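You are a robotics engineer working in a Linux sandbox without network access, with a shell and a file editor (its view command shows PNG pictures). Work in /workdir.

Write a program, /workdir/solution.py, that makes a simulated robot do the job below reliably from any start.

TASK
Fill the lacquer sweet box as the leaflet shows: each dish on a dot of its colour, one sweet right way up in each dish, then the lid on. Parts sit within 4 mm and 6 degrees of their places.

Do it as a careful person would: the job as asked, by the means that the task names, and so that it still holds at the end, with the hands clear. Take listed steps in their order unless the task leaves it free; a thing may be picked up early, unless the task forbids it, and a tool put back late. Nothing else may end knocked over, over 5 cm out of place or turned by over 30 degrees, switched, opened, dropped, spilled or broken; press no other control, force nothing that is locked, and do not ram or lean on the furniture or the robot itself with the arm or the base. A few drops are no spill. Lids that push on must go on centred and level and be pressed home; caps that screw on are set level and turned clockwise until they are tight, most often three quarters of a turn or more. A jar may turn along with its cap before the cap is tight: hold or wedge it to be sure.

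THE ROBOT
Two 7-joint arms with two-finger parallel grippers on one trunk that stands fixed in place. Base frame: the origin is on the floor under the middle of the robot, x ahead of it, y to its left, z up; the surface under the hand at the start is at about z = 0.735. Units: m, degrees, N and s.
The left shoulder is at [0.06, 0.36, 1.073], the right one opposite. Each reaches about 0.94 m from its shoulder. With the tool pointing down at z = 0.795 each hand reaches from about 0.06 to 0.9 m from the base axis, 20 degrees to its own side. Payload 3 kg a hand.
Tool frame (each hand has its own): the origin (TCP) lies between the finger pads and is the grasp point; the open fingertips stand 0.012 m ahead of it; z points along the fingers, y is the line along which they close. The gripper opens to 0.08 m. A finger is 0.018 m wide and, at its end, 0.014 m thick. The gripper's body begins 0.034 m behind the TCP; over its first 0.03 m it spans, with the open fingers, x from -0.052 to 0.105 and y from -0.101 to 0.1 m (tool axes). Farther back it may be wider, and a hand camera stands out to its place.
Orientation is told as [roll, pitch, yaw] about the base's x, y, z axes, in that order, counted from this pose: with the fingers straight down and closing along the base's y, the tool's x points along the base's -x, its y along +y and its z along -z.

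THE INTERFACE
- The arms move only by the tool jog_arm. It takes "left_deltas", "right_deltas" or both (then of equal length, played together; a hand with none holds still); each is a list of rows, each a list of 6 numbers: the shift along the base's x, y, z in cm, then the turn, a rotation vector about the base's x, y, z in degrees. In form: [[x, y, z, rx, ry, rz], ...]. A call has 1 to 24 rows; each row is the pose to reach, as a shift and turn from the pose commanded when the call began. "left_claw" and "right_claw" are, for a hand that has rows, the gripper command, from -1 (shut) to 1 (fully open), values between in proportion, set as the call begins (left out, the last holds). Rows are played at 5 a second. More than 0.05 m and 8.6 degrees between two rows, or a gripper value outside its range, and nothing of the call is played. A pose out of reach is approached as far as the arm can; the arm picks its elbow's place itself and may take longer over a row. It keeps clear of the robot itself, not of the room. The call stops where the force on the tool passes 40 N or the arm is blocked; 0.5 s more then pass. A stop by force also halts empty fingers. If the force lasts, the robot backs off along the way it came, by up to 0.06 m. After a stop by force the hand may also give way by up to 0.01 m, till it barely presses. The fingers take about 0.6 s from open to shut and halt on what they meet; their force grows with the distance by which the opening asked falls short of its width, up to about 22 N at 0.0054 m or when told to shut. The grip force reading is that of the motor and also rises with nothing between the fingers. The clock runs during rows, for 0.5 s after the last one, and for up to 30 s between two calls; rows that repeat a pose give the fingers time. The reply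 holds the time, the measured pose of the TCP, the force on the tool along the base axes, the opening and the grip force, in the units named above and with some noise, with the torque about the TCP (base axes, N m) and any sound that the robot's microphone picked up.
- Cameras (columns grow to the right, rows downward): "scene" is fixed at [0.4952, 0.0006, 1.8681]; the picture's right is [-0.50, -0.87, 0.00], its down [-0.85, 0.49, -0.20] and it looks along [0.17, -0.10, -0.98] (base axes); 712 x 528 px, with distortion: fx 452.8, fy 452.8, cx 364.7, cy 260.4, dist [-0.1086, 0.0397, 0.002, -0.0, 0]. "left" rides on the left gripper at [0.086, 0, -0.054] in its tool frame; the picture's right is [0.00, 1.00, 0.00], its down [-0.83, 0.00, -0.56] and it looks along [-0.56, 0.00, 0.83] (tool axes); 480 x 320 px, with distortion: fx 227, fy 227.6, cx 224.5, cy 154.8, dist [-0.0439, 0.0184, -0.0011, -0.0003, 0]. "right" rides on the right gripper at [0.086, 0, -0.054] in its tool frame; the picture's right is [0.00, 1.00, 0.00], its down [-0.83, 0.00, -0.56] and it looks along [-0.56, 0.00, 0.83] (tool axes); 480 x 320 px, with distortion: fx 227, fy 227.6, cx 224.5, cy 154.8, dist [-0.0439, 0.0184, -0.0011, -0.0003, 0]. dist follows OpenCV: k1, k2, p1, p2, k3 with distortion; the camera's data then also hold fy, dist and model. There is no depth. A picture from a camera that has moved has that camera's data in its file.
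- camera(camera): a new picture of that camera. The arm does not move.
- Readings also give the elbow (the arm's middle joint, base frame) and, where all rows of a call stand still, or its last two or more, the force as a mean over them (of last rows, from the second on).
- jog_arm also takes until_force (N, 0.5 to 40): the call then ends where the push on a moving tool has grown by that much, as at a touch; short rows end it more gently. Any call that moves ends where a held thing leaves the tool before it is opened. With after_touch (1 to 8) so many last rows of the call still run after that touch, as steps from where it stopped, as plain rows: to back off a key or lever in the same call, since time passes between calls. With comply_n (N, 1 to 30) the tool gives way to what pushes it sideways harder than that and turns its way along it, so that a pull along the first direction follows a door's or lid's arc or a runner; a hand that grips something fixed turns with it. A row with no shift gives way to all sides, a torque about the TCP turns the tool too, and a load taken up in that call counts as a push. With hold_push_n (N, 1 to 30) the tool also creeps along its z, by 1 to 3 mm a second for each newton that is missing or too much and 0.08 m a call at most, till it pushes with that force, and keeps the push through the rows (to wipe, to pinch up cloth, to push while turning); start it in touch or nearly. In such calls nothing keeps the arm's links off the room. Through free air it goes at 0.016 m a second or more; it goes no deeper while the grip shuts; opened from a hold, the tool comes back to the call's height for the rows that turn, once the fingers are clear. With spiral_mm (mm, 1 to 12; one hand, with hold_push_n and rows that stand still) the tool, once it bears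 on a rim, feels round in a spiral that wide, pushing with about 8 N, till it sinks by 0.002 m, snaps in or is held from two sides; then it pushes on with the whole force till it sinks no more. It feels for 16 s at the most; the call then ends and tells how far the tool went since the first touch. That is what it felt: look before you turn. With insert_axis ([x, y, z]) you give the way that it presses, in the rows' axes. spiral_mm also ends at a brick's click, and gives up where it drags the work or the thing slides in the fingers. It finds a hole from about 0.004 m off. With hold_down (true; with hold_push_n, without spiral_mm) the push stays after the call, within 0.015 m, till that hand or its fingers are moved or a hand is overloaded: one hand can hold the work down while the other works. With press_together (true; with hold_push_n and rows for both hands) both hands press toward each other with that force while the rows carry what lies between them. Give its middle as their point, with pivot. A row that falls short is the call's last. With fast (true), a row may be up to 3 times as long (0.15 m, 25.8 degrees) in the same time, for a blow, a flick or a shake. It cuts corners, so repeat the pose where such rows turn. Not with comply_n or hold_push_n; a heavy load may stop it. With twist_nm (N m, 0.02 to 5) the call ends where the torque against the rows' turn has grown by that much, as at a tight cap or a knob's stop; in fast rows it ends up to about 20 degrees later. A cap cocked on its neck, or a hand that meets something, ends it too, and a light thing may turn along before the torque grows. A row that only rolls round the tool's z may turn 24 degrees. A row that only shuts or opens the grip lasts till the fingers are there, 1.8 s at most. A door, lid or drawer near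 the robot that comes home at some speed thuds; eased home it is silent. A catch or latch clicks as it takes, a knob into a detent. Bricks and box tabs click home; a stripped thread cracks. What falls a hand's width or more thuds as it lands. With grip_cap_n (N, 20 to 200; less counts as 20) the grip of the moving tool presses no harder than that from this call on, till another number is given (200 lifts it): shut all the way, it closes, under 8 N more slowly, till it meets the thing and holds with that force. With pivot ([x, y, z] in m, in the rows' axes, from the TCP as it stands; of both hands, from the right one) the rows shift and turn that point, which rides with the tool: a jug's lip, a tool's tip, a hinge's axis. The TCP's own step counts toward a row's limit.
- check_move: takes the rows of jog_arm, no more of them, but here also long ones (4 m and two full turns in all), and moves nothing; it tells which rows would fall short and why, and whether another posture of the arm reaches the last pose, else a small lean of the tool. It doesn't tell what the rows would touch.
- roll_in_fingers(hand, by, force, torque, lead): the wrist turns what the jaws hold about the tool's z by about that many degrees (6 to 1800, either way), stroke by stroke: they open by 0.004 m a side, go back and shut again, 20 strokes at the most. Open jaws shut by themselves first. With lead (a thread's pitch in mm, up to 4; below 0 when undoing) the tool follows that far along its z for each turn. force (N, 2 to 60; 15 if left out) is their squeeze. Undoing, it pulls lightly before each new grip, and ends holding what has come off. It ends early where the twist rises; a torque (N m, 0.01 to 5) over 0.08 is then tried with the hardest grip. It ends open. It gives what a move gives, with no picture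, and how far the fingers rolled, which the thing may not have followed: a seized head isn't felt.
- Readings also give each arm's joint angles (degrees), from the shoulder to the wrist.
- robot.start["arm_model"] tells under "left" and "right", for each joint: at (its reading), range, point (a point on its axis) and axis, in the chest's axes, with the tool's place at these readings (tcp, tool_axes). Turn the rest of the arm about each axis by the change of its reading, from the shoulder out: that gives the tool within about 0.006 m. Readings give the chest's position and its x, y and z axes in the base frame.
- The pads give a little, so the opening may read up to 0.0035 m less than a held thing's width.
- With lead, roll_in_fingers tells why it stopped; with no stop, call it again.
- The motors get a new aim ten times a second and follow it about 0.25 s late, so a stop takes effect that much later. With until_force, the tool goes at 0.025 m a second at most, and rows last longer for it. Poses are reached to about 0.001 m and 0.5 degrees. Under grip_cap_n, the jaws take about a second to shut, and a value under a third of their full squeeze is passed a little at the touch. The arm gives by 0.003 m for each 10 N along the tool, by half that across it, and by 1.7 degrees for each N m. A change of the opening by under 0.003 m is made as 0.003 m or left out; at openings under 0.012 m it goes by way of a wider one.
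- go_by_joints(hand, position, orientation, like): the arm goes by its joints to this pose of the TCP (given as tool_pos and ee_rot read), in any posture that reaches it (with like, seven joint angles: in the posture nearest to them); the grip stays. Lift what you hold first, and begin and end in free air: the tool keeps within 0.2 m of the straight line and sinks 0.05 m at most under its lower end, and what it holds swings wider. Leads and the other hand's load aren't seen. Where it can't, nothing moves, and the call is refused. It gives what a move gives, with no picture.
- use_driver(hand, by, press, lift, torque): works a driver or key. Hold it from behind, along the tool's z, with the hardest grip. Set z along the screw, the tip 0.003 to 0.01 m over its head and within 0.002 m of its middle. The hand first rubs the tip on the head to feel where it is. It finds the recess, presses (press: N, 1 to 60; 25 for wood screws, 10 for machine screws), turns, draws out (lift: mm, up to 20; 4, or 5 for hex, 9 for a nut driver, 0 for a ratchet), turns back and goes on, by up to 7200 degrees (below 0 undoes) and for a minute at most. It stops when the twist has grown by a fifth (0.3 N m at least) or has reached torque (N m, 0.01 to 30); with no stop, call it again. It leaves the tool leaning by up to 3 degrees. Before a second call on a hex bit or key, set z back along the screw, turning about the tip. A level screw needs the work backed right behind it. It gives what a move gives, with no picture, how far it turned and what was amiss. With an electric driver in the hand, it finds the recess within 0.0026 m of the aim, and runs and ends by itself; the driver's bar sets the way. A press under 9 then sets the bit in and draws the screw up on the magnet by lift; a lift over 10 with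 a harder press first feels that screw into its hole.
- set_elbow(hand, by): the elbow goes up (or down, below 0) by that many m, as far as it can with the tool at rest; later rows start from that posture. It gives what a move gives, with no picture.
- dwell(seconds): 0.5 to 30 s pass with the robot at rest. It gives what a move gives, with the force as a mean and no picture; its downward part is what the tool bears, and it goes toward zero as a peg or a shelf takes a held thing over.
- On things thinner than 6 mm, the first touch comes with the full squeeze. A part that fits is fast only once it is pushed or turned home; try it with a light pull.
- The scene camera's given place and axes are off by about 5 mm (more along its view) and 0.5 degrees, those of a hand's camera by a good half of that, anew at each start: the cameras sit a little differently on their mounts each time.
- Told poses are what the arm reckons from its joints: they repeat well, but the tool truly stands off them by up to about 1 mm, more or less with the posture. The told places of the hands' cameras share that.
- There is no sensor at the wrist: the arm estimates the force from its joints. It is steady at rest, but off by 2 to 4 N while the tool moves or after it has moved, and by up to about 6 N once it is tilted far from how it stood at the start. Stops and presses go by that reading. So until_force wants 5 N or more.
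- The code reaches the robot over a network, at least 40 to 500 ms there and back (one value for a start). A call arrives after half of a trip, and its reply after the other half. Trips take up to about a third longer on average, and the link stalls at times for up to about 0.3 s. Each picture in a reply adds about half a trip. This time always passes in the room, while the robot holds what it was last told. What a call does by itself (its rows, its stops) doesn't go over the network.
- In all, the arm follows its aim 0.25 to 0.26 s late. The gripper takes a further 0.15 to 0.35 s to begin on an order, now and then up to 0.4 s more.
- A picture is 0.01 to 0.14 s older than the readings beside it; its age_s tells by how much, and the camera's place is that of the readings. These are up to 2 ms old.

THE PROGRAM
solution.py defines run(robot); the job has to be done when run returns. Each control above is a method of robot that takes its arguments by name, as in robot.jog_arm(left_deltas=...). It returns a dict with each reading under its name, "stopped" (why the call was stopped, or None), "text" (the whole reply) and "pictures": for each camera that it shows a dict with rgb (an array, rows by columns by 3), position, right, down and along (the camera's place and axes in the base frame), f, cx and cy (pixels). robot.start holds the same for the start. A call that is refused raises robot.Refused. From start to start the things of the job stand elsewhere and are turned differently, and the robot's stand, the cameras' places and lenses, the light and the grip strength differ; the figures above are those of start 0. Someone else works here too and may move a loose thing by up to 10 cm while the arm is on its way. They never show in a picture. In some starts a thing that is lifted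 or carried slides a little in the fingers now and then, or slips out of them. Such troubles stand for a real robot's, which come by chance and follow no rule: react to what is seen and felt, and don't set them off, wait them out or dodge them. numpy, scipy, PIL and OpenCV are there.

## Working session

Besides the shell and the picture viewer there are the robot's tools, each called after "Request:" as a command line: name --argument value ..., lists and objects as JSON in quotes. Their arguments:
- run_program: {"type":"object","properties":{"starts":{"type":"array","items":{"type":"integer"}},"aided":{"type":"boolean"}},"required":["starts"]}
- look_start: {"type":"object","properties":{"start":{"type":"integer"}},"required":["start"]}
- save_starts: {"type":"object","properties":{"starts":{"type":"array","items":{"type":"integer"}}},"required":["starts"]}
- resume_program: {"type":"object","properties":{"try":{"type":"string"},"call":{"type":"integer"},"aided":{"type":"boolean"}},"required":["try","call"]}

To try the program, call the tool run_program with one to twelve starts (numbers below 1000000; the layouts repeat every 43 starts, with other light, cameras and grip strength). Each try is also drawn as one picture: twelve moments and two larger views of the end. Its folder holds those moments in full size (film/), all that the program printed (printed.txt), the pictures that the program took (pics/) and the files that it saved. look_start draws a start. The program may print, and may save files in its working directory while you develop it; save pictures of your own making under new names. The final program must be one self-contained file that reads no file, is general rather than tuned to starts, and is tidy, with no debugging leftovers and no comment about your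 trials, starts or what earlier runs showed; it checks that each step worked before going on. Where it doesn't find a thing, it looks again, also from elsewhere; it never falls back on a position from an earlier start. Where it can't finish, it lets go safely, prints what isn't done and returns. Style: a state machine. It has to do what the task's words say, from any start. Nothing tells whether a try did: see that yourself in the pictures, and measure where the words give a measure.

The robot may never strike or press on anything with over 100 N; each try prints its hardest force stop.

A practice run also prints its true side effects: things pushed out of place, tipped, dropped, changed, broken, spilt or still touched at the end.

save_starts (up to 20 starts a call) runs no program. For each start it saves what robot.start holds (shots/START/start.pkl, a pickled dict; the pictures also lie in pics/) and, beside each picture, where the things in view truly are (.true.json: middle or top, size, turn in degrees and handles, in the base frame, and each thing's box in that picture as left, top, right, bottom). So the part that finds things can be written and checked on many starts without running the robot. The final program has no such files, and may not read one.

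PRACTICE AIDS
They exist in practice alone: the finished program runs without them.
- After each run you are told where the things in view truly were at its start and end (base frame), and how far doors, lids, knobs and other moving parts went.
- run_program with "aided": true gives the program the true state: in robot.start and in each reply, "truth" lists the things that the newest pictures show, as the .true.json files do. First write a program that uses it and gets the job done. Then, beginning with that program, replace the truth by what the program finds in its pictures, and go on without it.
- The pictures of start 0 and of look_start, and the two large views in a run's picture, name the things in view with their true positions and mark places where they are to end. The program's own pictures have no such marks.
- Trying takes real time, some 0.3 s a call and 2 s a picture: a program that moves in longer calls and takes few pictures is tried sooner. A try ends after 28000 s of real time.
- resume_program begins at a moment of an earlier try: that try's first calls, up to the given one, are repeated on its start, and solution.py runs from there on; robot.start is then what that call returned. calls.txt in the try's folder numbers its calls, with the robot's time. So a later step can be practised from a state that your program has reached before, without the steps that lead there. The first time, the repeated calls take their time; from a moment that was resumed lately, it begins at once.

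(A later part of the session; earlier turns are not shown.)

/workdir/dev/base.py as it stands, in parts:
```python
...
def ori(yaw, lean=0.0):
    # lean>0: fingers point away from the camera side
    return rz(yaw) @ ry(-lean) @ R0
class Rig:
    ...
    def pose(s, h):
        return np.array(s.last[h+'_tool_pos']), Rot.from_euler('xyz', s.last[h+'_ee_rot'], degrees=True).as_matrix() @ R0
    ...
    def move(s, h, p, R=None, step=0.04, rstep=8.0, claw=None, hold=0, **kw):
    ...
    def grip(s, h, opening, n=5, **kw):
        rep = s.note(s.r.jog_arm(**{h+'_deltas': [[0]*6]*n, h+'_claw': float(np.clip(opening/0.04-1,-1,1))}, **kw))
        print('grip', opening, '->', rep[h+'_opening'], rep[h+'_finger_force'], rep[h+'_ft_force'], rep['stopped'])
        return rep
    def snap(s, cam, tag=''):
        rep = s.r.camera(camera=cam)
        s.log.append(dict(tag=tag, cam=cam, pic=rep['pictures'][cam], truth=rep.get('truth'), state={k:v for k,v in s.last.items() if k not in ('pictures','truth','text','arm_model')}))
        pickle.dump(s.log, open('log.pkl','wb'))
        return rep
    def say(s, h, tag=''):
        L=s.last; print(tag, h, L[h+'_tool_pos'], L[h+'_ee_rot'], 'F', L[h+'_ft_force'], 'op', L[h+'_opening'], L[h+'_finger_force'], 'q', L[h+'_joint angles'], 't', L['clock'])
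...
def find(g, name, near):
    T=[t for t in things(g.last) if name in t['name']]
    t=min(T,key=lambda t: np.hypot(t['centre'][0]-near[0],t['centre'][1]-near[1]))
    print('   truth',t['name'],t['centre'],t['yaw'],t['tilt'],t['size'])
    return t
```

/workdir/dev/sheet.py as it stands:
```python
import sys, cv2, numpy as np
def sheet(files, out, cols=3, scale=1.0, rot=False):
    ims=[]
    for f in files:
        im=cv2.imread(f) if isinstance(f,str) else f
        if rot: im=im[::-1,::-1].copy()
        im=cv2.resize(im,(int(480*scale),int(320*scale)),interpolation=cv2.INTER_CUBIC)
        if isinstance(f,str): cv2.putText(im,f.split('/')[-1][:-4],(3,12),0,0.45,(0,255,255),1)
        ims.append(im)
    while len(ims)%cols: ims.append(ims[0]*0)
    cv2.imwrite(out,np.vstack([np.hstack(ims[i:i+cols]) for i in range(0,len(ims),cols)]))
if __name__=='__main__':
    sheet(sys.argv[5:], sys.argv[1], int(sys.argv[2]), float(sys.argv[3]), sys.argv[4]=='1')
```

Request:
run_program --starts '[1]' --aided true

```text
start 1: the program ran to its end; ended at 168 s after 89 calls; force stops 0; side effects: sb cake4 broken; sb cake7 broken; picture: runs/006_start1/film.png
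truly, at the start (base frame, m): pink fan dish middle [0.756, 0.242, 0.761], turned -90.0 degrees; mooncake middle [0.522, -0.324, 0.759], turned -90.0 degrees; green fan dish middle [0.756, 0.054, 0.761], turned -12.0 degrees; white pastry middle [0.456, -0.273, 0.754], turned 85.0 degrees; pink fan dish middle [0.651, 0.1, 0.761], turned -90.0 degrees; mooncake middle [0.531, -0.591, 0.755], turned -178.0 degrees; green fan dish middle [0.651, 0.242, 0.761], turned -90.0 degrees; white pastry middle [0.483, -0.108, 0.759], turned 132.0 degrees; pink fan dish middle [0.552, 0.3, 0.761], turned -114.0 degrees; mooncake middle [0.459, -0.183, 0.755], turned 113.0 degrees; green fan dish middle [0.553, 0.121, 0.761], turned -87.0 degrees; white pastry middle [0.451, -0.442, 0.753], turned -104.0 degrees; yellow six-sided dish middle [0.518, -0.025, 0.761], turned -90.0 degrees; dried persimmon middle [0.522, -0.251, 0.757], turned -90.0 degrees; lacquer lid middle [0.692, -0.435, 0.768], turned -90.0 degrees; sweet box board middle [0.64, -0.13, 0.741], turned -90.0 degrees
truly, at the end (base frame, m): pink fan dish middle [0.756, 0.242, 0.761], turned -90.0 degrees; mooncake middle [0.522, -0.324, 0.759], turned -90.0 degrees; green fan dish middle [0.756, 0.054, 0.761], turned -12.0 degrees; white pastry middle [0.456, -0.273, 0.754], turned 85.0 degrees; pink fan dish middle [0.651, 0.1, 0.761], turned -90.0 degrees; mooncake middle [0.531, -0.591, 0.755], turned -178.0 degrees; green fan dish middle [0.651, 0.242, 0.761], turned -90.0 degrees; white pastry middle [0.482, -0.109, 0.759], turned 132.0 degrees; pink fan dish middle [0.552, 0.3, 0.761], turned -114.0 degrees; mooncake middle [0.459, -0.183, 0.755], turned 113.0 degrees; green fan dish middle [0.523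, 0.19, 0.761], turned -91.0 degrees; white pastry middle [0.451, -0.442, 0.753], turned -104.0 degrees; yellow six-sided dish middle [0.518, -0.025, 0.761], turned -90.0 degrees; dried persimmon middle [0.523, -0.251, 0.757], turned -94.0 degrees; lacquer lid middle [0.692, -0.435, 0.768], turned -90.0 degrees; sweet box board middle [0.64, -0.13, 0.741], turned -90.0 degrees
0.4] None
   truth green fan dish [0.523, 0.19, 0.761] -91.0 0 [0.11, 0.065, 0.028]
pastry right [0.483, -0.1077, 0.7663] [0.1, -0.1, 90.0] F [0.6, 1.0, -0.2] op 0.0641 0.1 q [10.6, 28.4, 16.4, 135.7, -24.4, 18.5, -41.6] t 97.0
grip 0.048 -> 0.0479 0.1 [0.8, 0.7, 0.1] None
grip 0.044 -> 0.0442 0.4 [0.8, 0.8, -0.1] None
grip 0.04 -> 0.0398 2.1 [0.9, 0.7, 0.2] stopped in row 5 (right hand): the held thing left the tool; the commanded pose is now the measured one
grip 0.036 -> 0.0372 3.7 [0.6, 0.7, 0.0] None
grip 0.0 -> 0.0224 19.8 [0.8, 0.2, 2.8] None
lift right [0.4828, -0.1083, 0.799] [0.1, -0.2, 90.0] F [-0.2, 1.9, 0.3] op 0.0174 18.7 q [7.4, 23.2, 20.4, 137.4, -20.8, 22.0, -44.4] t 109.5
   truth white pastry [0.483, -0.109, 0.794] 131.0 7 [0.045, 0.045, 0.025]
grip 0.064 -> 0.0641 0.0 [0.6, 0.7, 1.1] None
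   truth white pastry [0.482, -0.109, 0.759] 132.0 5 [0.045, 0.045, 0.025]
persim right [0.5218, -0.2508, 0.7672] [-0.2, 0.3, 90.2] F [0.7, 1.7, 0.3] op 0.0641 0.1 q [-3.5, 26.1, 13.1, 139.3, -22.2, 16.2, -60.5] t 122.2
grip 0.048 -> 0.0482 0.0 [0.9, 1.4, 0.6] None
grip 0.044 -> 0.0442 0.1 [0.8, 1.6, 0.4] None
grip 0.04 -> 0.0414 3.1 [0.7, 1.5, 0.5] None
grip 0.036 -> 0.0395 10.2 [0.8, 1.6, 0.5] None
grip 0.0 -> 0.0322 21.3 [0.9, 1.6, 0.3] None
lift right [0.5221, -0.2507, 0.7997] [-0.1, 0.1, 90.2] F [0.7, 0.6, 0.1] op 0.0277 21.9 q [-6.9, 20.8, 17.3, 140.9, -18.3, 20.1, -63.6] t 136.1
   truth dried persimmon [0.522, -0.25, 0.783] -94.0 0 [0.044, 0.044, 0.021]
STOP stopped in row 4 (right hand): the force on the tool changed by as much as was asked; the commanded pose now lies on the row's line, as far along as the tool got
grip 0.064 -> 0.0638 0.1 [-0.4, 0.0, -0.1] None
   truth dried persimmon [0.523, -0.251, 0.757] -94.0 0 [0.044, 0.044, 0.021]
moon right [0.5215, -0.3243, 0.7659] [-0.1, 0.1, 89.8] F [-0.4, 0.4, 0.7] op 0.0638 0.0 q [-10.9, 25.1, 11.7, 141.6, -20.6, 14.6, -70.1] t 148.2
grip 0.048 -> 0.0476 0.1 [-0.9, 0.0, 1.3] None
grip 0.044 -> 0.0437 0.0 [-0.9, 0.1, 1.1] None
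grip 0.04 -> 0.0412 4.2 [-1.1, 0.1, 1.2] None
grip 0.036 -> 0.0403 12.6 [-0.8, 1.1, -0.2] None
grip 0.0 -> 0.0395 23.1 [-0.7, 1.0, -0.1] None
lift right [0.5221, -0.3245, 0.7999] [0.0, 0.1, 89.8] F [-0.3, 0.2, -1.0] op 0.0395 22.9 q [-14.3, 19.4, 15.9, 143.1, -16.8, 18.9, -73.1] t 160.4
   truth mooncake [0.522, -0.324, 0.793] -90.0 0 [0.042, 0.042, 0.024]
grip 0.064 -> 0.0636 0.1 [-0.2, 0.5, -0.5] None
   truth mooncake [0.522, -0.324, 0.759] -90.0 0 [0.042, 0.042, 0.024]
```

```bash
cd /workdir; head -40 runs/006_start1/printed.txt | cut -c1-220; ls runs/006_start1/pics | grep png | tr '\n' ' '; P=runs/006_start1/pics; python3 dev/sheet.py /tmp/b.png 3 1.1 0 $(ls $P/*png | grep -v 000_)
```

```text
STOP stopped in row 7 (right hand): the force on the tool changed by as much as was asked; the commanded pose now lies on the row's line, as far along as the tool got
touch right [0.6985, -0.1299, 0.765] [0.0, -0.1, -0.3] F [-0.4, 2.3, 0.0] op 0.0 19.3 q [15.2, 47.9, 5.1, 94.4, -6.2, 37.9, 23.8] t 9.8
STOP stopped in row 6 (right hand): the force on the tool changed by as much as was asked; the commanded pose now lies on the row's line, as far along as the tool got
touch right [0.6984, -0.0648, 0.772] [0.0, -0.1, -0.3] F [-0.5, 2.1, 0.2] op 0.0 19.1 q [20.3, 50.9, 5.4, 87.3, -6.3, 42.0, 28.6] t 15.7
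STOP stopped in row 7 (right hand): the force on the tool changed by as much as was asked; the commanded pose now lies on the row's line, as far along as the tool got
touch right [0.6325, -0.1302, 0.7649] [0.0, -0.1, -0.3] F [0.5, 1.0, 0.2] op 0.0 20.2 q [17.0, 39.8, 4.8, 110.3, -6.2, 29.9, 26.2] t 22.4
STOP stopped in row 5 (right hand): the force on the tool changed by as much as was asked; the commanded pose now lies on the row's line, as far along as the tool got
touch right [0.5973, -0.1295, 0.8051] [0.0, -0.2, -0.3] F [0.4, 2.4, 0.1] op 0.0 19.5 q [17.5, 30.8, 5.5, 119.2, -5.7, 30.1, 27.3] t 27.7
STOP stopped in row 8 (right hand): the force on the tool changed by as much as was asked; the commanded pose now lies on the row's line, as far along as the tool got
touch right [0.5506, -0.4506, 0.7591] [0.0, -0.2, -0.3] F [0.0, 2.2, 1.0] op 0.0 18.9 q [-10.6, 28.5, 0.2, 135.2, 0.0, 16.2, -10.3] t 35.6
 right [0.5541, 0.1205, 0.8494] [-0.2, 0.3, 93.2] F [0.0, 0.6, 0.9] op 0.0199 0.1 q [24.5, 43.0, 23.4, 92.9, -21.6, 48.8, -36.4] t 41.7
in right [0.5524, 0.121, 0.7771] [-0.2, 0.3, 93.2] F [-0.2, 0.1, 0.1] op 0.0199 0.0 q [26.5, 50.5, 20.7, 91.1, -24.2, 42.9, -35.0] t 46.2
grip 0.026 -> 0.026 0.0 [-0.3, 0.2, -0.4] None
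grip 0.03 -> 0.03 0.1 [-0.3, 0.2, 0.0] None
grip 0.034 -> 0.0339 0.1 [-0.3, 0.2, -0.2] None
grip 0.038 -> 0.0381 0.0 [-0.3, 0.3, 0.0] None
grip 0.045 -> 0.0451 0.1 [-0.2, 0.2, -0.1] None
   truth green fan dish [0.523, 0.19, 0.761] -91.0 0 [0.11, 0.065, 0.028]
lift right [0.5532, 0.1209, 0.8304] [-0.2, 0.3, 93.2] F [0.1, -0.2, 0.2] op 0.0451 0.1 q [25.1, 44.7, 22.6, 92.8, -22.2, 47.0, -36.0] t 58.7
   truth green fan dish [0.523, 0.19, 0.761] -91.0 0 [0.11, 0.065, 0.028]
   truth green fan dish [0.523, 0.19, 0.761] -91.0 0 [0.11, 0.065, 0.028]
   truth green fan dish [0.523, 0.19, 0.761] -91.0 0 [0.11, 0.065, 0.028]
down right [0.5528, 0.1209, 0.7782] [0.2, 0.1, 93.1] F [0.1, 0.8, 0.6] op 0.0451 0.1 q [26.4, 50.4, 20.8, 90.9, -23.5, 43.2, -35.5] t 66.6
grip 0.02 -> 0.0199 0.0 [0.1, 0.8, 0.7] None
   truth green fan dish [0.523, 0.19, 0.761] -91.0 0 [0.11, 0.065, 0.028]
in right [0.5217, 0.1207, 0.7796] [-0.4, 0.0, 93.1] F [0.0, 1.0, -0.7] op 0.0199 0.0 q [27.3, 46.9, 20.7, 97.6, -24.3, 39.6, -32.2] t 75.0
grip 0.0 -> 0.0 19.9 [-0.1, 1.1, -0.7] None
   truth green fan dish [0.523, 0.19, 0.761] -91.0 0 [0.11, 0.065, 0.028]
lift right [0.5222, 0.1212, 0.8299] [-0.5, 0.0, 93.1] F [0.8, 1.0, 0.2] op 0.0 19.8 q [25.8, 41.4, 22.8, 99.1, -22.2, 43.6, -33.4] t 78.8
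   truth green fan dish [0.523, 0.19, 0.761] -91.0 0 [0.11, 0.065, 0.028]
   truth green fan dish [0.523, 0.19, 0.761] -91.0 0 [0.11, 0.065, 0.028]
   truth green fan dish [0.523, 0.19, 0.761] -91.0 0 [0.11, 0.065, 0.028]
down right [0.5223, 0.1215, 0.779] [0.0, 0.4, 93.0] F [1.2, 1.1, -0.2] op 0.0 19.8 q [27.5, 47.2, 20.6, 96.9, -23.9, 40.5, -32.5] t 86.9
grip 0.02 -> 0.0199 0.0 [1.3, 1.2, -0.4] None
   truth green fan dish [0.523, 0.19, 0.761] -91.0 0 [0.11, 0.065, 0.028]
pastry right [0.483, -0.1077, 0.7663] [0.1, -0.1, 90.0] F [0.6, 1.0, -0.2] op 0.0641 0.1 q [10.6, 28.4, 16.4, 135.7, -24.4, 18.5, -41.6] t 97.0
grip 0.048 -> 0.0479 0.1 [0.8, 0.7, 0.1] None
grip 0.044 -> 0.0442 0.4 [0.8, 0.8, -0.1] None
grip 0.04 -> 0.0398 2.1 [0.9, 0.7, 0.2] stopped in row 5 (right hand): the held thing left the tool; the commanded pose is now the measured one
grip 0.036 -> 0.0372 3.7 [0.6, 0.7, 0.0] None
000_left.png 000_right.png 000_scene.png 032_right.png 041_right.png 042_scene.png 054_right.png 055_scene.png 072_right.png 074_right.png 088_right.png 090_right.png 104_right.png 106_right.png 111_right.png 
```

View /tmp/b.png

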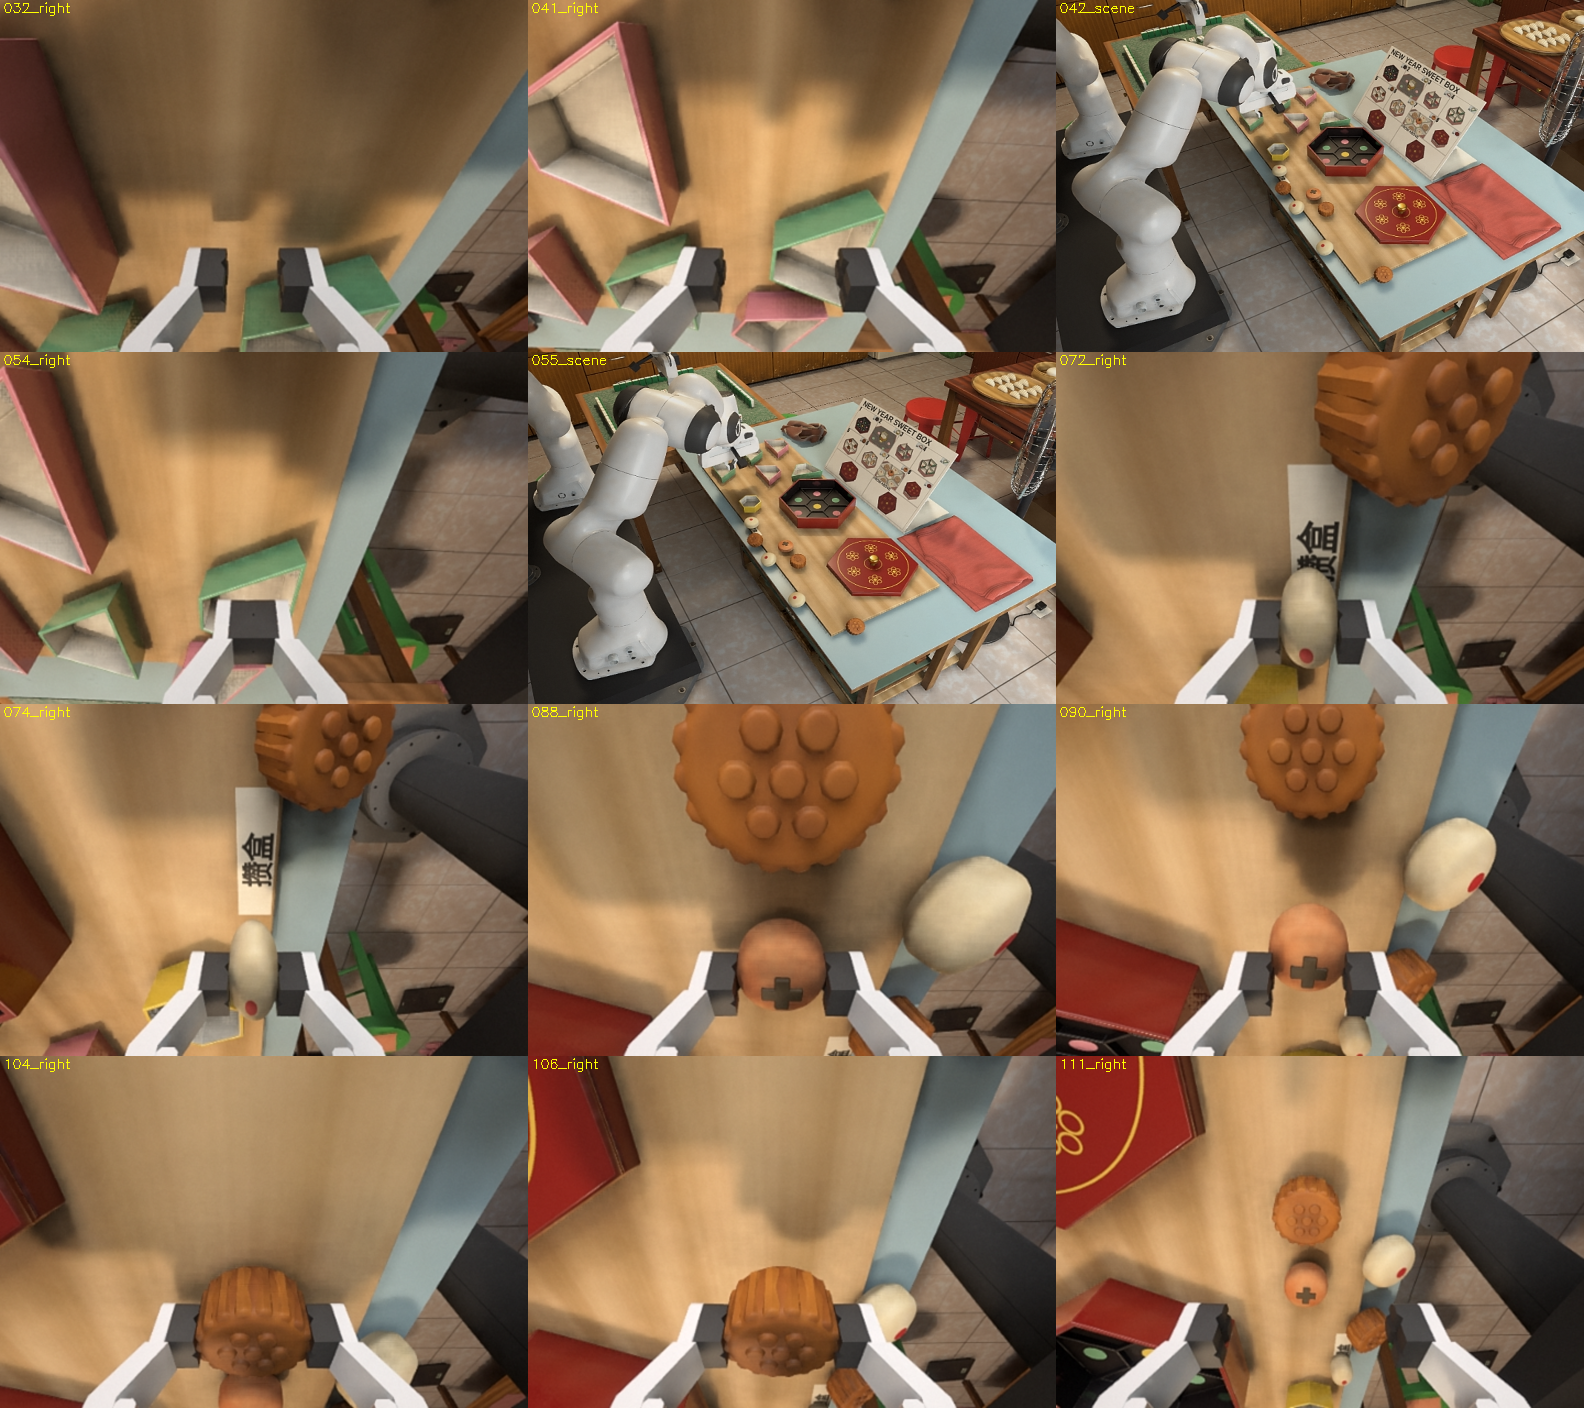

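```bash
cd /workdir; cat > dev/e3.py <<'E'
def run(robot):
    g = Rig(robot)
    g.move('left', [0.45,0.45,1.05], ori(0))
    h='right'
    g.move(h,[0.553,0.121,0.85],ori(93),claw=-0.5); g.say(h)
    g.snap(h); g.move(h,[0.553,0.121,0.84],ori(93))
    t=find(g,'green',[0.553,0.121]); c=np.array(t['centre'][:2]); yaw=t['yaw']+180
    def at(z,d=0): return [c[0]+d*np.cos(np.radians(yaw-90)),c[1]+d*np.sin(np.radians(yaw-90)),z]
    g.move(h,at(0.84),ori(yaw))
    for z in (0.777,0.770):
        g.move(h,at(z),step=0.01,until_force=8); g.say(h,'in')
        g.snap(h,'in')
        for o in (0.026,0.030,0.034,0.038,0.045):
            g.grip(h,o)
        find(g,'green',c)
        g.move(h,at(0.83),step=0.02); g.say(h,'lift'); find(g,'green',c); g.snap(h,'lift'); g.snap('scene')
        g.move(h,at(0.86,0.02),ori(60)); find(g,'green',c)
        g.move(h,at(0.83),ori(yaw)); find(g,'green',c)
        g.move(h,at(z+0.001),step=0.01,until_force=8); g.say(h,'down'); g.grip(h,0.02)
        g.move(h,at(0.83)); t=find(g,'green',c); c=np.array(t['centre'][:2]); yaw=t['yaw']+180
        g.move(h,at(0.83),ori(yaw))
    # pinch near wall
    for z in (0.779,0.782):
        g.move(h,at(0.83,-0.031),ori(yaw),claw=-0.5)
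        g.move(h,at(z,-0.031),step=0.01,until_force=8); g.say(h,'in')
        g.grip(h,0.0);  find(g,'green',c)
        g.move(h,at(0.83,-0.031),step=0.02); g.say(h,'lift'); find(g,'green',c); g.snap(h,'pinch'); g.snap('scene')
        g.move(h,at(0.86,-0.01),ori(60)); find(g,'green',c)
        g.move(h,at(0.83,-0.031),ori(yaw)); find(g,'green',c)
        g.move(h,at(z,-0.031),step=0.01,until_force=8); g.say(h,'down'); g.grip(h,0.02)
        g.move(h,at(0.83,-0.031)); t=find(g,'green',c); c=np.array(t['centre'][:2]); yaw=t['yaw']+180
    # lid
    t=find(g,'lid',[0.7,-0.4]); c=t['centre']
    g.move(h,[0.6,-0.1,0.88],ori(0)); g.move(h,[c[0],c[1],0.88],claw=0.2); t=find(g,'lid',[0.7,-0.4]); c=t['centre']
    g.move(h,[c[0],c[1],0.88]); g.move(h,[c[0],c[1],0.80]);g.move(h,[c[0],c[1],0.765],step=0.004,until_force=5); g.say(h,'lidtouch')
    p=g.pose(h)[0]; g.move(h,p+[0,0,0.002]); g.grip(h,0.0); g.snap(h,'lid')
    g.move(h,[c[0],c[1],0.85],step=0.02); g.say(h,'lift'); find(g,'lid',c); g.snap(h,'lid'); g.snap('scene')
    g.move(h,[0.698,-0.13,0.85],step=0.02); g.say(h,'over'); find(g,'lid',c); g.snap(h,'lid')
    g.move(h,[0.698,-0.13,0.80],step=0.004,until_force=6); g.say(h,'on'); find(g,'lid',c); g.snap(h,'lid')
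    g.grip(h,0.05); g.move(h,[0.698,-0.13,0.92]); find(g,'lid',c); g.snap(h,'lid'); g.snap('scene')
    g.move(h,[0.55,-0.13,0.85],ori(0,10)); g.snap(h,'lid')
E
cat dev/base.py dev/e3.py > solution.py
```

```text
(no output)
```

Request:
run_program --starts '[1]' --aided true

```text
start 1: the program ran to its end; ended at 162 s after 80 calls; force stops 0; side effects: none; picture: runs/007_start1/film.png
truly, at the start (base frame, m): pink fan dish middle [0.756, 0.242, 0.761], turned -90.0 degrees; mooncake middle [0.522, -0.324, 0.759], turned -90.0 degrees; green fan dish middle [0.756, 0.054, 0.761], turned -12.0 degrees; white pastry middle [0.456, -0.273, 0.754], turned 85.0 degrees; pink fan dish middle [0.651, 0.1, 0.761], turned -90.0 degrees; mooncake middle [0.531, -0.591, 0.755], turned -178.0 degrees; green fan dish middle [0.651, 0.242, 0.761], turned -90.0 degrees; white pastry middle [0.483, -0.108, 0.759], turned 132.0 degrees; pink fan dish middle [0.552, 0.3, 0.761], turned -114.0 degrees; mooncake middle [0.459, -0.183, 0.755], turned 113.0 degrees; green fan dish middle [0.553, 0.121, 0.761], turned -87.0 degrees; white pastry middle [0.451, -0.442, 0.753], turned -104.0 degrees; yellow six-sided dish middle [0.518, -0.025, 0.761], turned -90.0 degrees; dried persimmon middle [0.522, -0.251, 0.757], turned -90.0 degrees; lacquer lid middle [0.692, -0.435, 0.768], turned -90.0 degrees; sweet box board middle [0.64, -0.13, 0.741], turned -90.0 degrees
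truly, at the end (base frame, m): pink fan dish middle [0.756, 0.242, 0.761], turned -90.0 degrees; mooncake middle [0.522, -0.324, 0.759], turned -90.0 degrees; green fan dish middle [0.756, 0.054, 0.761], turned -12.0 degrees; white pastry middle [0.456, -0.273, 0.754], turned 85.0 degrees; pink fan dish middle [0.651, 0.1, 0.761], turned -90.0 degrees; mooncake middle [0.531, -0.591, 0.755], turned -177.0 degrees; green fan dish middle [0.651, 0.242, 0.761], turned -90.0 degrees; white pastry middle [0.483, -0.108, 0.759], turned 132.0 degrees; pink fan dish middle [0.552, 0.3, 0.761], turned -114.0 degrees; mooncake middle [0.459, -0.183, 0.755], turned 113.0 degrees; green fan dish middle [0.553, 0.119, 0.761], turned -87.0 degrees; white pastry middle [0.451, -0.442, 0.753], turned -104.0 degrees; yellow six-sided dish middle [0.518, -0.025, 0.761], turned -90.0 degrees; dried persimmon middle [0.522, -0.251, 0.757], turned -90.0 degrees; lacquer lid middle [0.698, -0.13, 0.803], turned -90.0 degrees; sweet box board middle [0.64, -0.13, 0.741], turned -90.0 degrees
 25.0 q [29.0, 46.1, 18.5, 98.2, -21.5, 38.8, -33.8] t 105.0
grip 0.02 -> 0.0196 0.0 [0.3, 1.3, 0.9] None
   truth green fan dish [0.554, 0.12, 0.761] -87.0 0 [0.11, 0.065, 0.028]
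in right [0.5234, 0.1189, 0.7819] [0.1, -0.1, 92.9] F [-0.9, 0.6, 0.3] op 0.0196 0.1 q [28.8, 46.2, 18.8, 97.7, -21.2, 39.7, -34.3] t 112.5
grip 0.0 -> 0.0025 25.0 [-0.8, 0.7, 1.2] None
   truth green fan dish [0.554, 0.12, 0.761] -87.0 0 [0.11, 0.065, 0.028]
lift right [0.5227, 0.1179, 0.8298] [0.2, -0.1, 92.9] F [0.7, 1.3, -1.9] op 0.0022 24.9 q [27.3, 40.7, 20.7, 99.5, -19.3, 43.5, -35.3] t 116.3
   truth green fan dish [0.553, 0.119, 0.807] -87.0 4 [0.11, 0.065, 0.028]
   truth green fan dish [0.57, 0.104, 0.837] -120.0 4 [0.11, 0.065, 0.028]
   truth green fan dish [0.553, 0.119, 0.807] -87.0 4 [0.11, 0.065, 0.028]
down right [0.5225, 0.1188, 0.7827] [-0.5, -0.2, 92.7] F [-1.4, 1.4, 2.3] op 0.0022 25.5 q [29.0, 45.8, 18.5, 98.4, -21.5, 38.9, -33.6] t 124.2
grip 0.02 -> 0.0202 0.0 [1.5, 1.7, 1.0] None
   truth green fan dish [0.553, 0.119, 0.761] -87.0 0 [0.11, 0.065, 0.028]
   truth lacquer lid [0.692, -0.435, 0.768] -90.0 0 [0.253, 0.219, 0.043]
   truth lacquer lid [0.692, -0.435, 0.768] -90.0 0 [0.253, 0.219, 0.043]
STOP stopped in row 9 (right hand): the force on the tool changed by as much as was asked; the commanded pose now lies on the row's line, as far along as the tool got
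lidtouch right [0.6921, -0.4349, 0.7749] [0.1, 0.2, 0.2] F [-0.1, 1.0, 0.5] op 0.0484 0.2 q [-3.8, 41.0, -3.0, 105.7, 3.6, 33.6, -9.3] t 139.1
grip 0.0 -> 0.0269 25.7 [-1.6, 0.3, 0.7] None
lift right [0.691, -0.4346, 0.8497] [0.1, 0.2, 0.2] F [0.0, 0.9, -3.1] op 0.0269 24.8 q [-3.5, 32.1, -3.4, 107.8, 3.0, 40.5, -8.9] t 144.9
   truth lacquer lid [0.691, -0.435, 0.841] -90.0 0 [0.253, 0.219, 0.043]
over right [0.6986, -0.1308, 0.8499] [0.1, 0.2, 0.1] F [0.1, 1.0, -2.5] op 0.0269 25.1 q [19.2, 38.4, 0.6, 96.5, -0.4, 45.3, 19.8] t 150.2
   truth lacquer lid [0.698, -0.131, 0.841] -90.0 0 [0.253, 0.219, 0.043]
STOP stopped in row 12 (right hand): the force on the tool changed by as much as was asked; the commanded pose now lies on the row's line, as far along as the tool got
on right [0.6985, -0.1296, 0.8119] [0.1, 0.2, 0.2] F [-0.9, 1.8, -2.0] op 0.0269 24.9 q [19.2, 42.4, 0.7, 95.9, -0.4, 41.9, 19.8] t 154.2
   truth lacquer lid [0.698, -0.13, 0.804] -90.0 0 [0.253, 0.219, 0.043]
grip 0.05 -> 0.0501 0.1 [-0.3, 1.3, 0.2] None
   truth lacquer lid [0.698, -0.13, 0.803] -90.0 0 [0.253, 0.219, 0.043]
```

```bash
cd /workdir; D=$(ls -d runs/* | tail -1); cat $D/printed.txt | cut -c1-150 | head -64; P=$D/pics; python3 dev/sheet.py /tmp/b.png 4 0.9 0 $(ls $P/*png | grep -v 000_)
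```

```text
 right [0.5535, 0.1209, 0.85] [-0.2, 0.1, 93.0] F [0.1, 0.4, 1.1] op 0.0202 0.0 q [26.8, 42.2, 20.6, 93.2, -18.9, 48.0, -37.7] t 6.0
   truth green fan dish [0.553, 0.121, 0.761] -87.0 0 [0.11, 0.065, 0.028]
in right [0.5523, 0.1211, 0.7771] [-0.2, 0.1, 93.0] F [0.5, 1.2, 0.1] op 0.0202 0.0 q [28.5, 49.8, 18.3, 91.4, -21.2, 42.2, -36.4] t 12.2
grip 0.026 -> 0.026 0.1 [0.7, 1.0, 0.1] None
grip 0.03 -> 0.0291 0.0 [1.2, 0.7, 0.2] None
grip 0.034 -> 0.0305 0.1 [1.1, 0.7, -0.2] None
grip 0.038 -> 0.0314 0.1 [1.3, 0.7, -0.1] None
grip 0.045 -> 0.0322 0.0 [1.1, 0.9, 0.0] None
   truth green fan dish [0.553, 0.121, 0.761] -87.0 0 [0.11, 0.065, 0.028]
lift right [0.5529, 0.1211, 0.8295] [-0.1, 0.1, 92.9] F [-0.3, 1.1, -1.2] op 0.0322 0.0 q [27.2, 44.1, 20.0, 93.0, -19.5, 46.3, -37.3] t 34.2
   truth green fan dish [0.553, 0.121, 0.813] -87.0 0 [0.11, 0.065, 0.028]
   truth green fan dish [0.574, 0.121, 0.845] -120.0 0 [0.11, 0.065, 0.028]
   truth green fan dish [0.552, 0.122, 0.813] -86.0 0 [0.11, 0.065, 0.028]
down right [0.5531, 0.1212, 0.7774] [0.0, 0.2, 93.5] F [0.6, 0.1, -1.0] op 0.0322 0.2 q [28.5, 50.0, 18.3, 91.1, -21.2, 42.5, -37.0] t 42.1
grip 0.02 -> 0.0202 0.0 [0.9, 0.2, -0.2] None
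   truth green fan dish [0.553, 0.121, 0.761] -87.0 0 [0.11, 0.065, 0.028]
in right [0.5528, 0.1206, 0.7704] [0.4, -0.1, 93.0] F [-0.2, 0.7, 0.2] op 0.0202 0.1 q [28.4, 50.8, 18.3, 90.8, -20.9, 42.1, -36.9] t 50.1
grip 0.026 -> 0.0263 0.1 [-0.2, 0.5, 0.1] None
grip 0.03 -> 0.0286 0.0 [-0.6, 0.5, -0.1] None
grip 0.034 -> 0.0297 0.1 [-0.3, 0.6, 0.1] None
grip 0.038 -> 0.0308 0.0 [-0.4, 0.1, -0.5] None
grip 0.045 -> 0.0316 0.1 [-1.2, 1.0, -0.3] None
   truth green fan dish [0.553, 0.121, 0.761] -87.0 0 [0.11, 0.065, 0.028]
lift right [0.5524, 0.1207, 0.8288] [0.2, -0.2, 92.9] F [1.2, 1.1, -1.6] op 0.0316 0.0 q [26.9, 44.2, 20.2, 93.1, -19.1, 46.2, -37.7] t 76.5
   truth green fan dish [0.553, 0.121, 0.82] -87.0 0 [0.11, 0.065, 0.028]
   truth green fan dish [0.573, 0.123, 0.851] -119.0 0 [0.11, 0.065, 0.028]
   truth green fan dish [0.553, 0.122, 0.821] -87.0 1 [0.11, 0.065, 0.028]
down right [0.5527, 0.1208, 0.7708] [-0.2, 0.0, 92.8] F [0.3, 0.0, -0.1] op 0.0316 0.0 q [28.7, 50.5, 17.9, 91.2, -21.2, 41.5, -36.2] t 84.7
grip 0.02 -> 0.0196 0.0 [0.4, 0.1, 0.9] None
   truth green fan dish [0.554, 0.121, 0.761] -87.0 0 [0.11, 0.065, 0.028]
in right [0.5235, 0.1204, 0.7792] [-0.4, -0.1, 92.8] F [0.4, 1.9, -0.3] op 0.0196 0.1 q [29.2, 46.5, 18.4, 97.6, -21.6, 39.0, -33.7] t 93.3
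grip 0.0 -> 0.0025 25.1 [0.7, 2.2, 0.3] None
   truth green fan dish [0.554, 0.121, 0.761] -87.0 1 [0.11, 0.065, 0.028]
lift right [0.5225, 0.1187, 0.8295] [-0.4, -0.1, 92.8] F [0.6, 2.6, -1.2] op 0.0025 24.9 q [27.6, 40.6, 20.4, 99.7, -19.7, 42.9, -34.8] t 97.1
   truth green fan dish [0.553, 0.119, 0.809] -87.0 3 [0.11, 0.065, 0.028]
   truth green fan dish [0.57, 0.104, 0.839] -120.0 4 [0.11, 0.065, 0.028]
   truth green fan dish [0.554, 0.121, 0.81] -87.0 4 [0.11, 0.065, 0.028]
down right [0.5222, 0.1194, 0.7801] [-0.4, -0.2, 92.8] F [-1.4, 1.5, 2.9] op 0.0025 25.0 q [29.0, 46.1, 18.5, 98.2, -21.5, 38.8, -33.8] t 105.0
grip 0.02 -> 0.0196 0.0 [0.3, 1.3, 0.9] None
   truth green fan dish [0.554, 0.12, 0.761] -87.0 0 [0.11, 0.065, 0.028]
in right [0.5234, 0.1189, 0.7819] [0.1, -0.1, 92.9] F [-0.9, 0.6, 0.3] op 0.0196 0.1 q [28.8, 46.2, 18.8, 97.7, -21.2, 39.7, -34.3] t 112.5
grip 0.0 -> 0.0025 25.0 [-0.8, 0.7, 1.2] None
   truth green fan dish [0.554, 0.12, 0.761] -87.0 0 [0.11, 0.065, 0.028]
lift right [0.5227, 0.1179, 0.8298] [0.2, -0.1, 92.9] F [0.7, 1.3, -1.9] op 0.0022 24.9 q [27.3, 40.7, 20.7, 99.5, -19.3, 43.5, -35.3] t 116.3
   truth green fan dish [0.553, 0.119, 0.807] -87.0 4 [0.11, 0.065, 0.028]
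   truth green fan dish [0.57, 0.104, 0.837] -120.0 4 [0.11, 0.065, 0.028]
   truth green fan dish [0.553, 0.119, 0.807] -87.0 4 [0.11, 0.065, 0.028]
down right [0.5225, 0.1188, 0.7827] [-0.5, -0.2, 92.7] F [-1.4, 1.4, 2.3] op 0.0022 25.5 q [29.0, 45.8, 18.5, 98.4, -21.5, 38.9, -33.6] t 124.2
grip 0.02 -> 0.0202 0.0 [1.5, 1.7, 1.0] None
   truth green fan dish [0.553, 0.119, 0.761] -87.0 0 [0.11, 0.065, 0.028]
   truth lacquer lid [0.692, -0.435, 0.768] -90.0 0 [0.253, 0.219, 0.043]
   truth lacquer lid [0.692, -0.435, 0.768] -90.0 0 [0.253, 0.219, 0.043]
STOP stopped in row 9 (right hand): the force on the tool changed by as much as was asked; the commanded pose now lies on the row's line, as far along
lidtouch right [0.6921, -0.4349, 0.7749] [0.1, 0.2, 0.2] F [-0.1, 1.0, 0.5] op 0.0484 0.2 q [-3.8, 41.0, -3.0, 105.7, 3.6, 33.6, -9.3] t 139.1
grip 0.0 -> 0.0269 25.7 [-1.6, 0.3, 0.7] None
lift right [0.691, -0.4346, 0.8497] [0.1, 0.2, 0.2] F [0.0, 0.9, -3.1] op 0.0269 24.8 q [-3.5, 32.1, -3.4, 107.8, 3.0, 40.5, -8.9] t 144.9
   truth lacquer lid [0.691, -0.435, 0.841] -90.0 0 [0.253, 0.219, 0.043]
over right [0.6986, -0.1308, 0.8499] [0.1, 0.2, 0.1] F [0.1, 1.0, -2.5] op 0.0269 25.1 q [19.2, 38.4, 0.6, 96.5, -0.4, 45.3, 19.8] t 150.2
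   truth lacquer lid [0.698, -0.131, 0.841] -90.0 0 [0.253, 0.219, 0.043]
STOP stopped in row 12 (right hand): the force on the tool changed by as much as was asked; the commanded pose now lies on the row's line, as far alon
on right [0.6985, -0.1296, 0.8119] [0.1, 0.2, 0.2] F [-0.9, 1.8, -2.0] op 0.0269 24.9 q [19.2, 42.4, 0.7, 95.9, -0.4, 41.9, 19.8] t 154.2
   truth lacquer lid [0.698, -0.13, 0.804] -90.0 0 [0.253, 0.219, 0.043]
grip 0.05 -> 0.0501 0.1 [-0.3, 1.3, 0.2] None
   truth lacquer lid [0.698, -0.13, 0.803] -90.0 0 [0.253, 0.219, 0.043]
```

View /tmp/b.png

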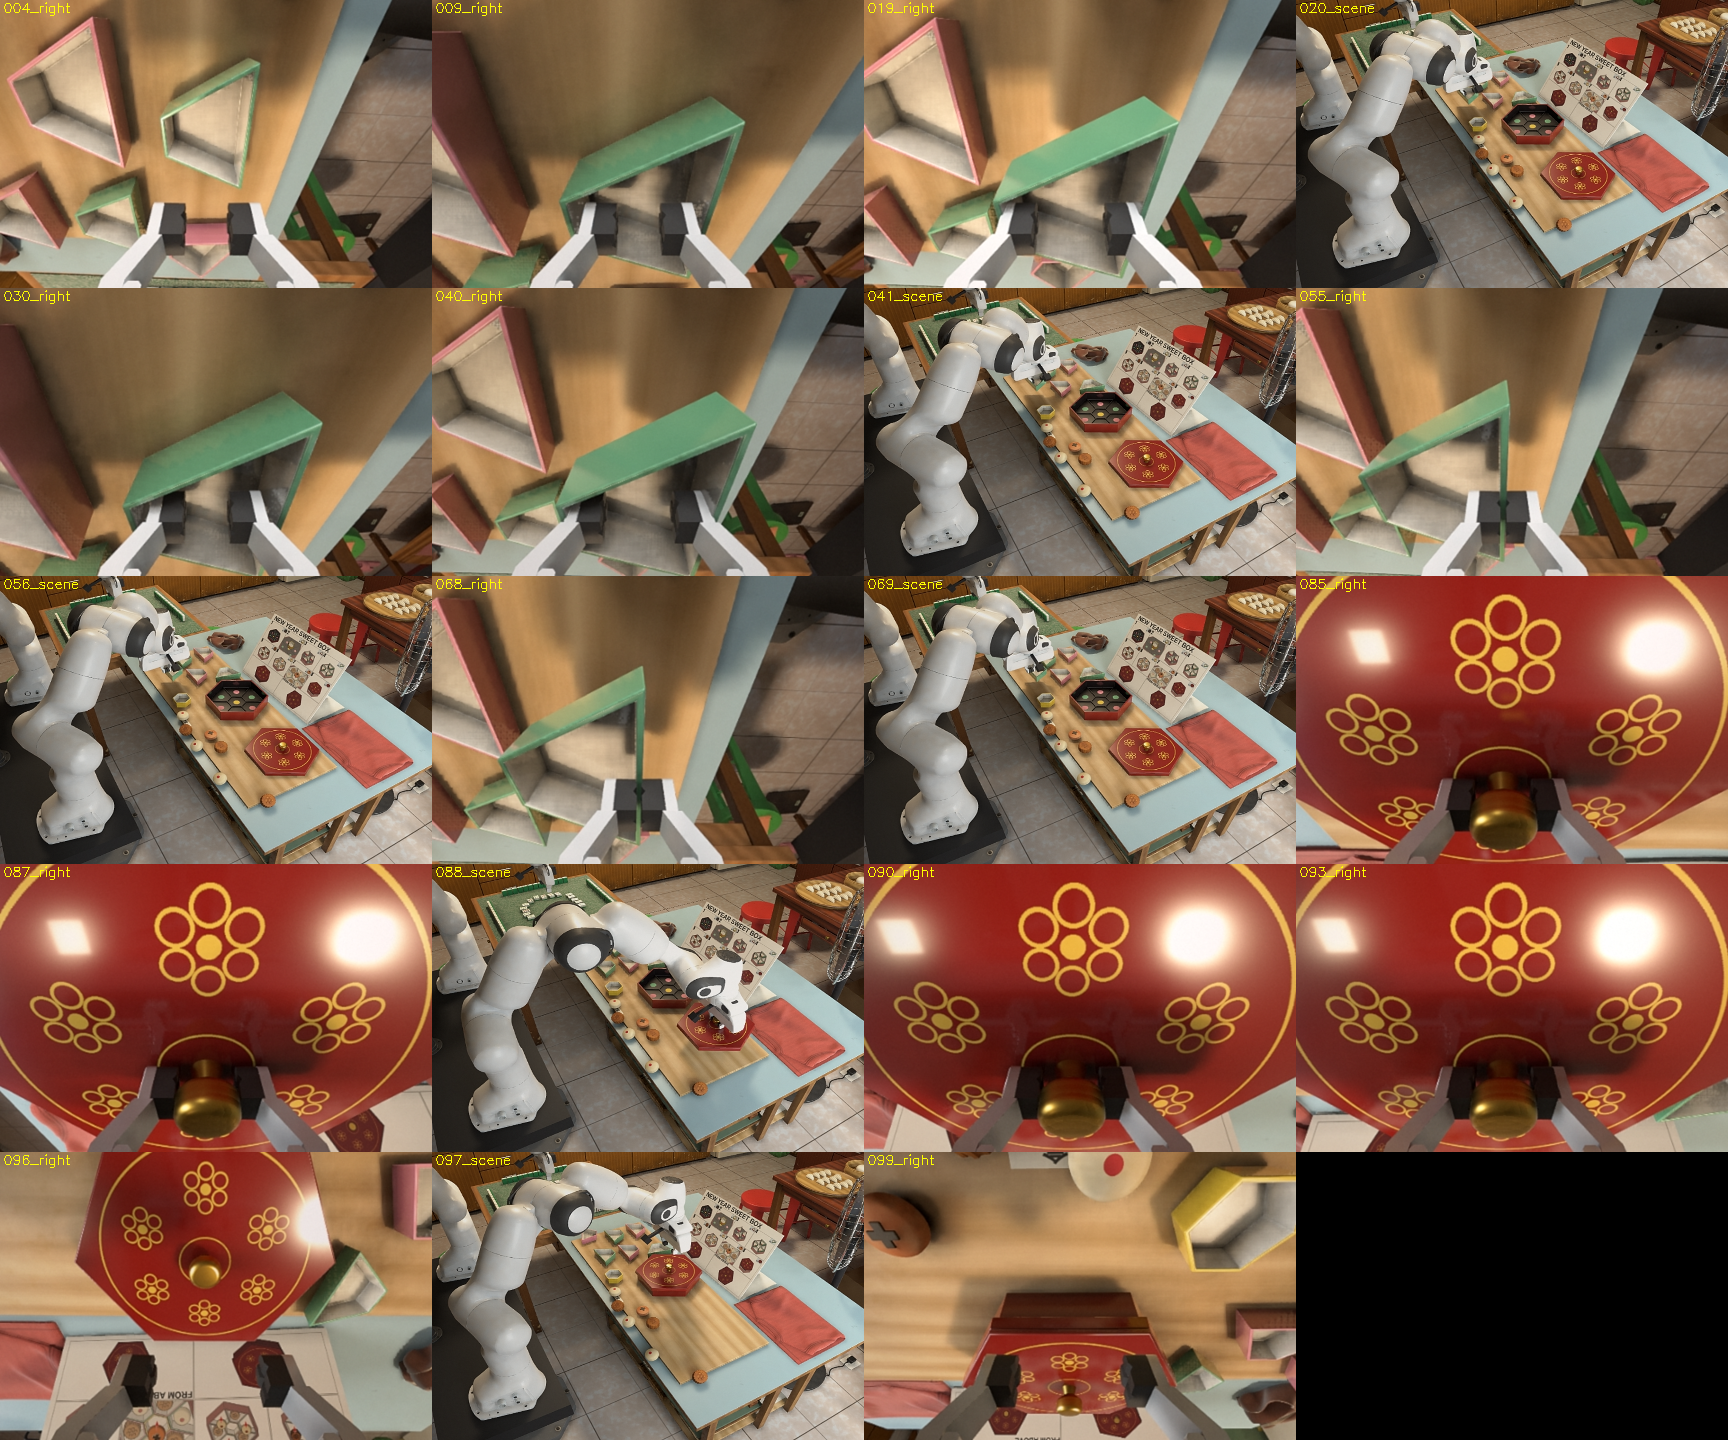

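```bash
cd /workdir; cat > dev/geo.py <<'E'
import pickle, numpy as np, cv2
from scipy.optimize import least_squares
from scipy.spatial.transform import Rotation as Rot
L=pickle.load(open('runs/005_start1/log.pkl','rb'))
def cam(p,c=np.zeros(6)):
    A=np.array([p['right'],p['down'],p['along']]).T
    u,_,vt=np.linalg.svd(A);A=u@vt
    return p['position']+A@c[:3], A@Rot.from_rotvec(c[3:]).as_matrix()
def proj(p,P,c=np.zeros(6)):
    o,A=cam(p,c);q=(np.asarray(P)-o)@A;x=q[...,0]/q[...,2];y=q[...,1]/q[...,2];k1,k2,p1,p2,_=p['dist'];r=x*x+y*y;g=1+k1*r+k2*r*r
    return np.stack([p['f']*(x*g+2*p1*x*y+p2*(r+2*x*x))+p['cx'],p['fy']*(y*g+p1*(r+2*y*y)+2*p2*x*y)+p['cy']],-1)
def ortho(p,c,cx,cy,z,half,res):
    n=int(2*half/res);a=(np.arange(n)-(n-1)/2)*res
    X,Y=np.meshgrid(cx-a,cy-a,indexing='ij')
    uv=proj(p,np.stack([X,Y,X*0+z],-1),c).astype(np.float32)
    return cv2.remap(p['rgb'],uv[...,0],uv[...,1],cv2.INTER_CUBIC)
if __name__=='__main__':
    obs=[]
    for i,l in enumerate(L):
        if l['tag']!='box' and i not in (4,6): continue
        p=l['pic']
        im=ortho(p,np.zeros(6),0.698,-0.13,0.753,0.1,0.0004).astype(float)
        ch=im.max(2)-im.min(2); m=(ch>35)&(im.max(2)>70)
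        n,lab,st,ce=cv2.connectedComponentsWithStats(m.astype(np.uint8))
        for k in range(1,n):
            if 1500<st[k,4]<3000 and abs(st[k,2]-st[k,3])<4:
                P=np.array([0.698-(ce[k,1]-249.5)*0.0004,-0.13-(ce[k,0]-249.5)*0.0004,0.753])
                d=P[:2]-[0.698,-0.13]; j=-1 if np.hypot(*d)<0.02 else int(round(np.degrees(np.arctan2(d[1],d[0]))/60))%6
                print(i,j,P.round(4),np.sqrt(st[k,4]/np.pi)*0.4); obs.append((p,j,proj(p,P)))
    def res(x):
        r=[]
        for p,j,uv in obs:
            P=[0.698,-0.13,0.753]+(0 if j<0 else x[6])*np.array([np.cos(j*np.pi/3),np.sin(j*np.pi/3),0])
            r+=list(proj(p,P,x[:6])-uv)
        return r
    s=least_squares(res,[0]*6+[0.066]); print(s.x.round(4),np.std(s.fun)); np.save('/tmp/c.npy',s.x[:6])
    c=s.x[:6]
    def grid(im,half,res,step=0.01):
        im=im.copy();n=im.shape[0]
        for k in range(-int(half/step),int(half/step)+1):
            q=int(round((n-1)/2+k*step/res)); 
            for k2 in range(-int(half/step),int(half/step)+1):
                q2=int(round((n-1)/2+k2*step/res)); cv2.circle(im,(q,q2),1 if k and k2 else 2,(0,255,255),-1)
        return im
    gam=lambda im:(255*(im/255.)**0.6).astype(np.uint8)
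    a=grid(gam(ortho(L[9]['pic'],c,0.698,-0.13,0.760,0.13,0.0003)),0.13,0.0003)
    b=grid(gam(ortho(L[9]['pic'],c,0.698,-0.13,0.793,0.13,0.0003)),0.13,0.0003)
    d=grid(ortho(L[10]['pic'],c,0.553,0.121,0.775,0.065,0.00015),0.065,0.00015)
    e=grid(ortho(L[11]['pic'],c,0.518,-0.025,0.775,0.065,0.00015),0.065,0.00015)
    cv2.imwrite('/tmp/a.png',np.vstack([np.hstack([a,b]),np.hstack([d,e])])[...,::-1])
E
python3 dev/geo.py
```

```text
4 0 [ 0.7629 -0.1269  0.753 ] 11.950169343465216
7 0 [ 0.7646 -0.1265  0.753 ] 11.769811488175405
8 0 [ 0.7666 -0.1267  0.753 ] 11.815159063032679
9 0 [ 0.766  -0.1268  0.753 ] 11.873208597219087
9 2 [ 0.6624 -0.067   0.753 ] 11.975713019230577
9 4 [ 0.6624 -0.1867  0.753 ] 11.476231894982135
[-0.0027 -0.0011  0.0039 -0.0099 -0.0024  0.0002  0.068 ] 0.17032977387403153
```

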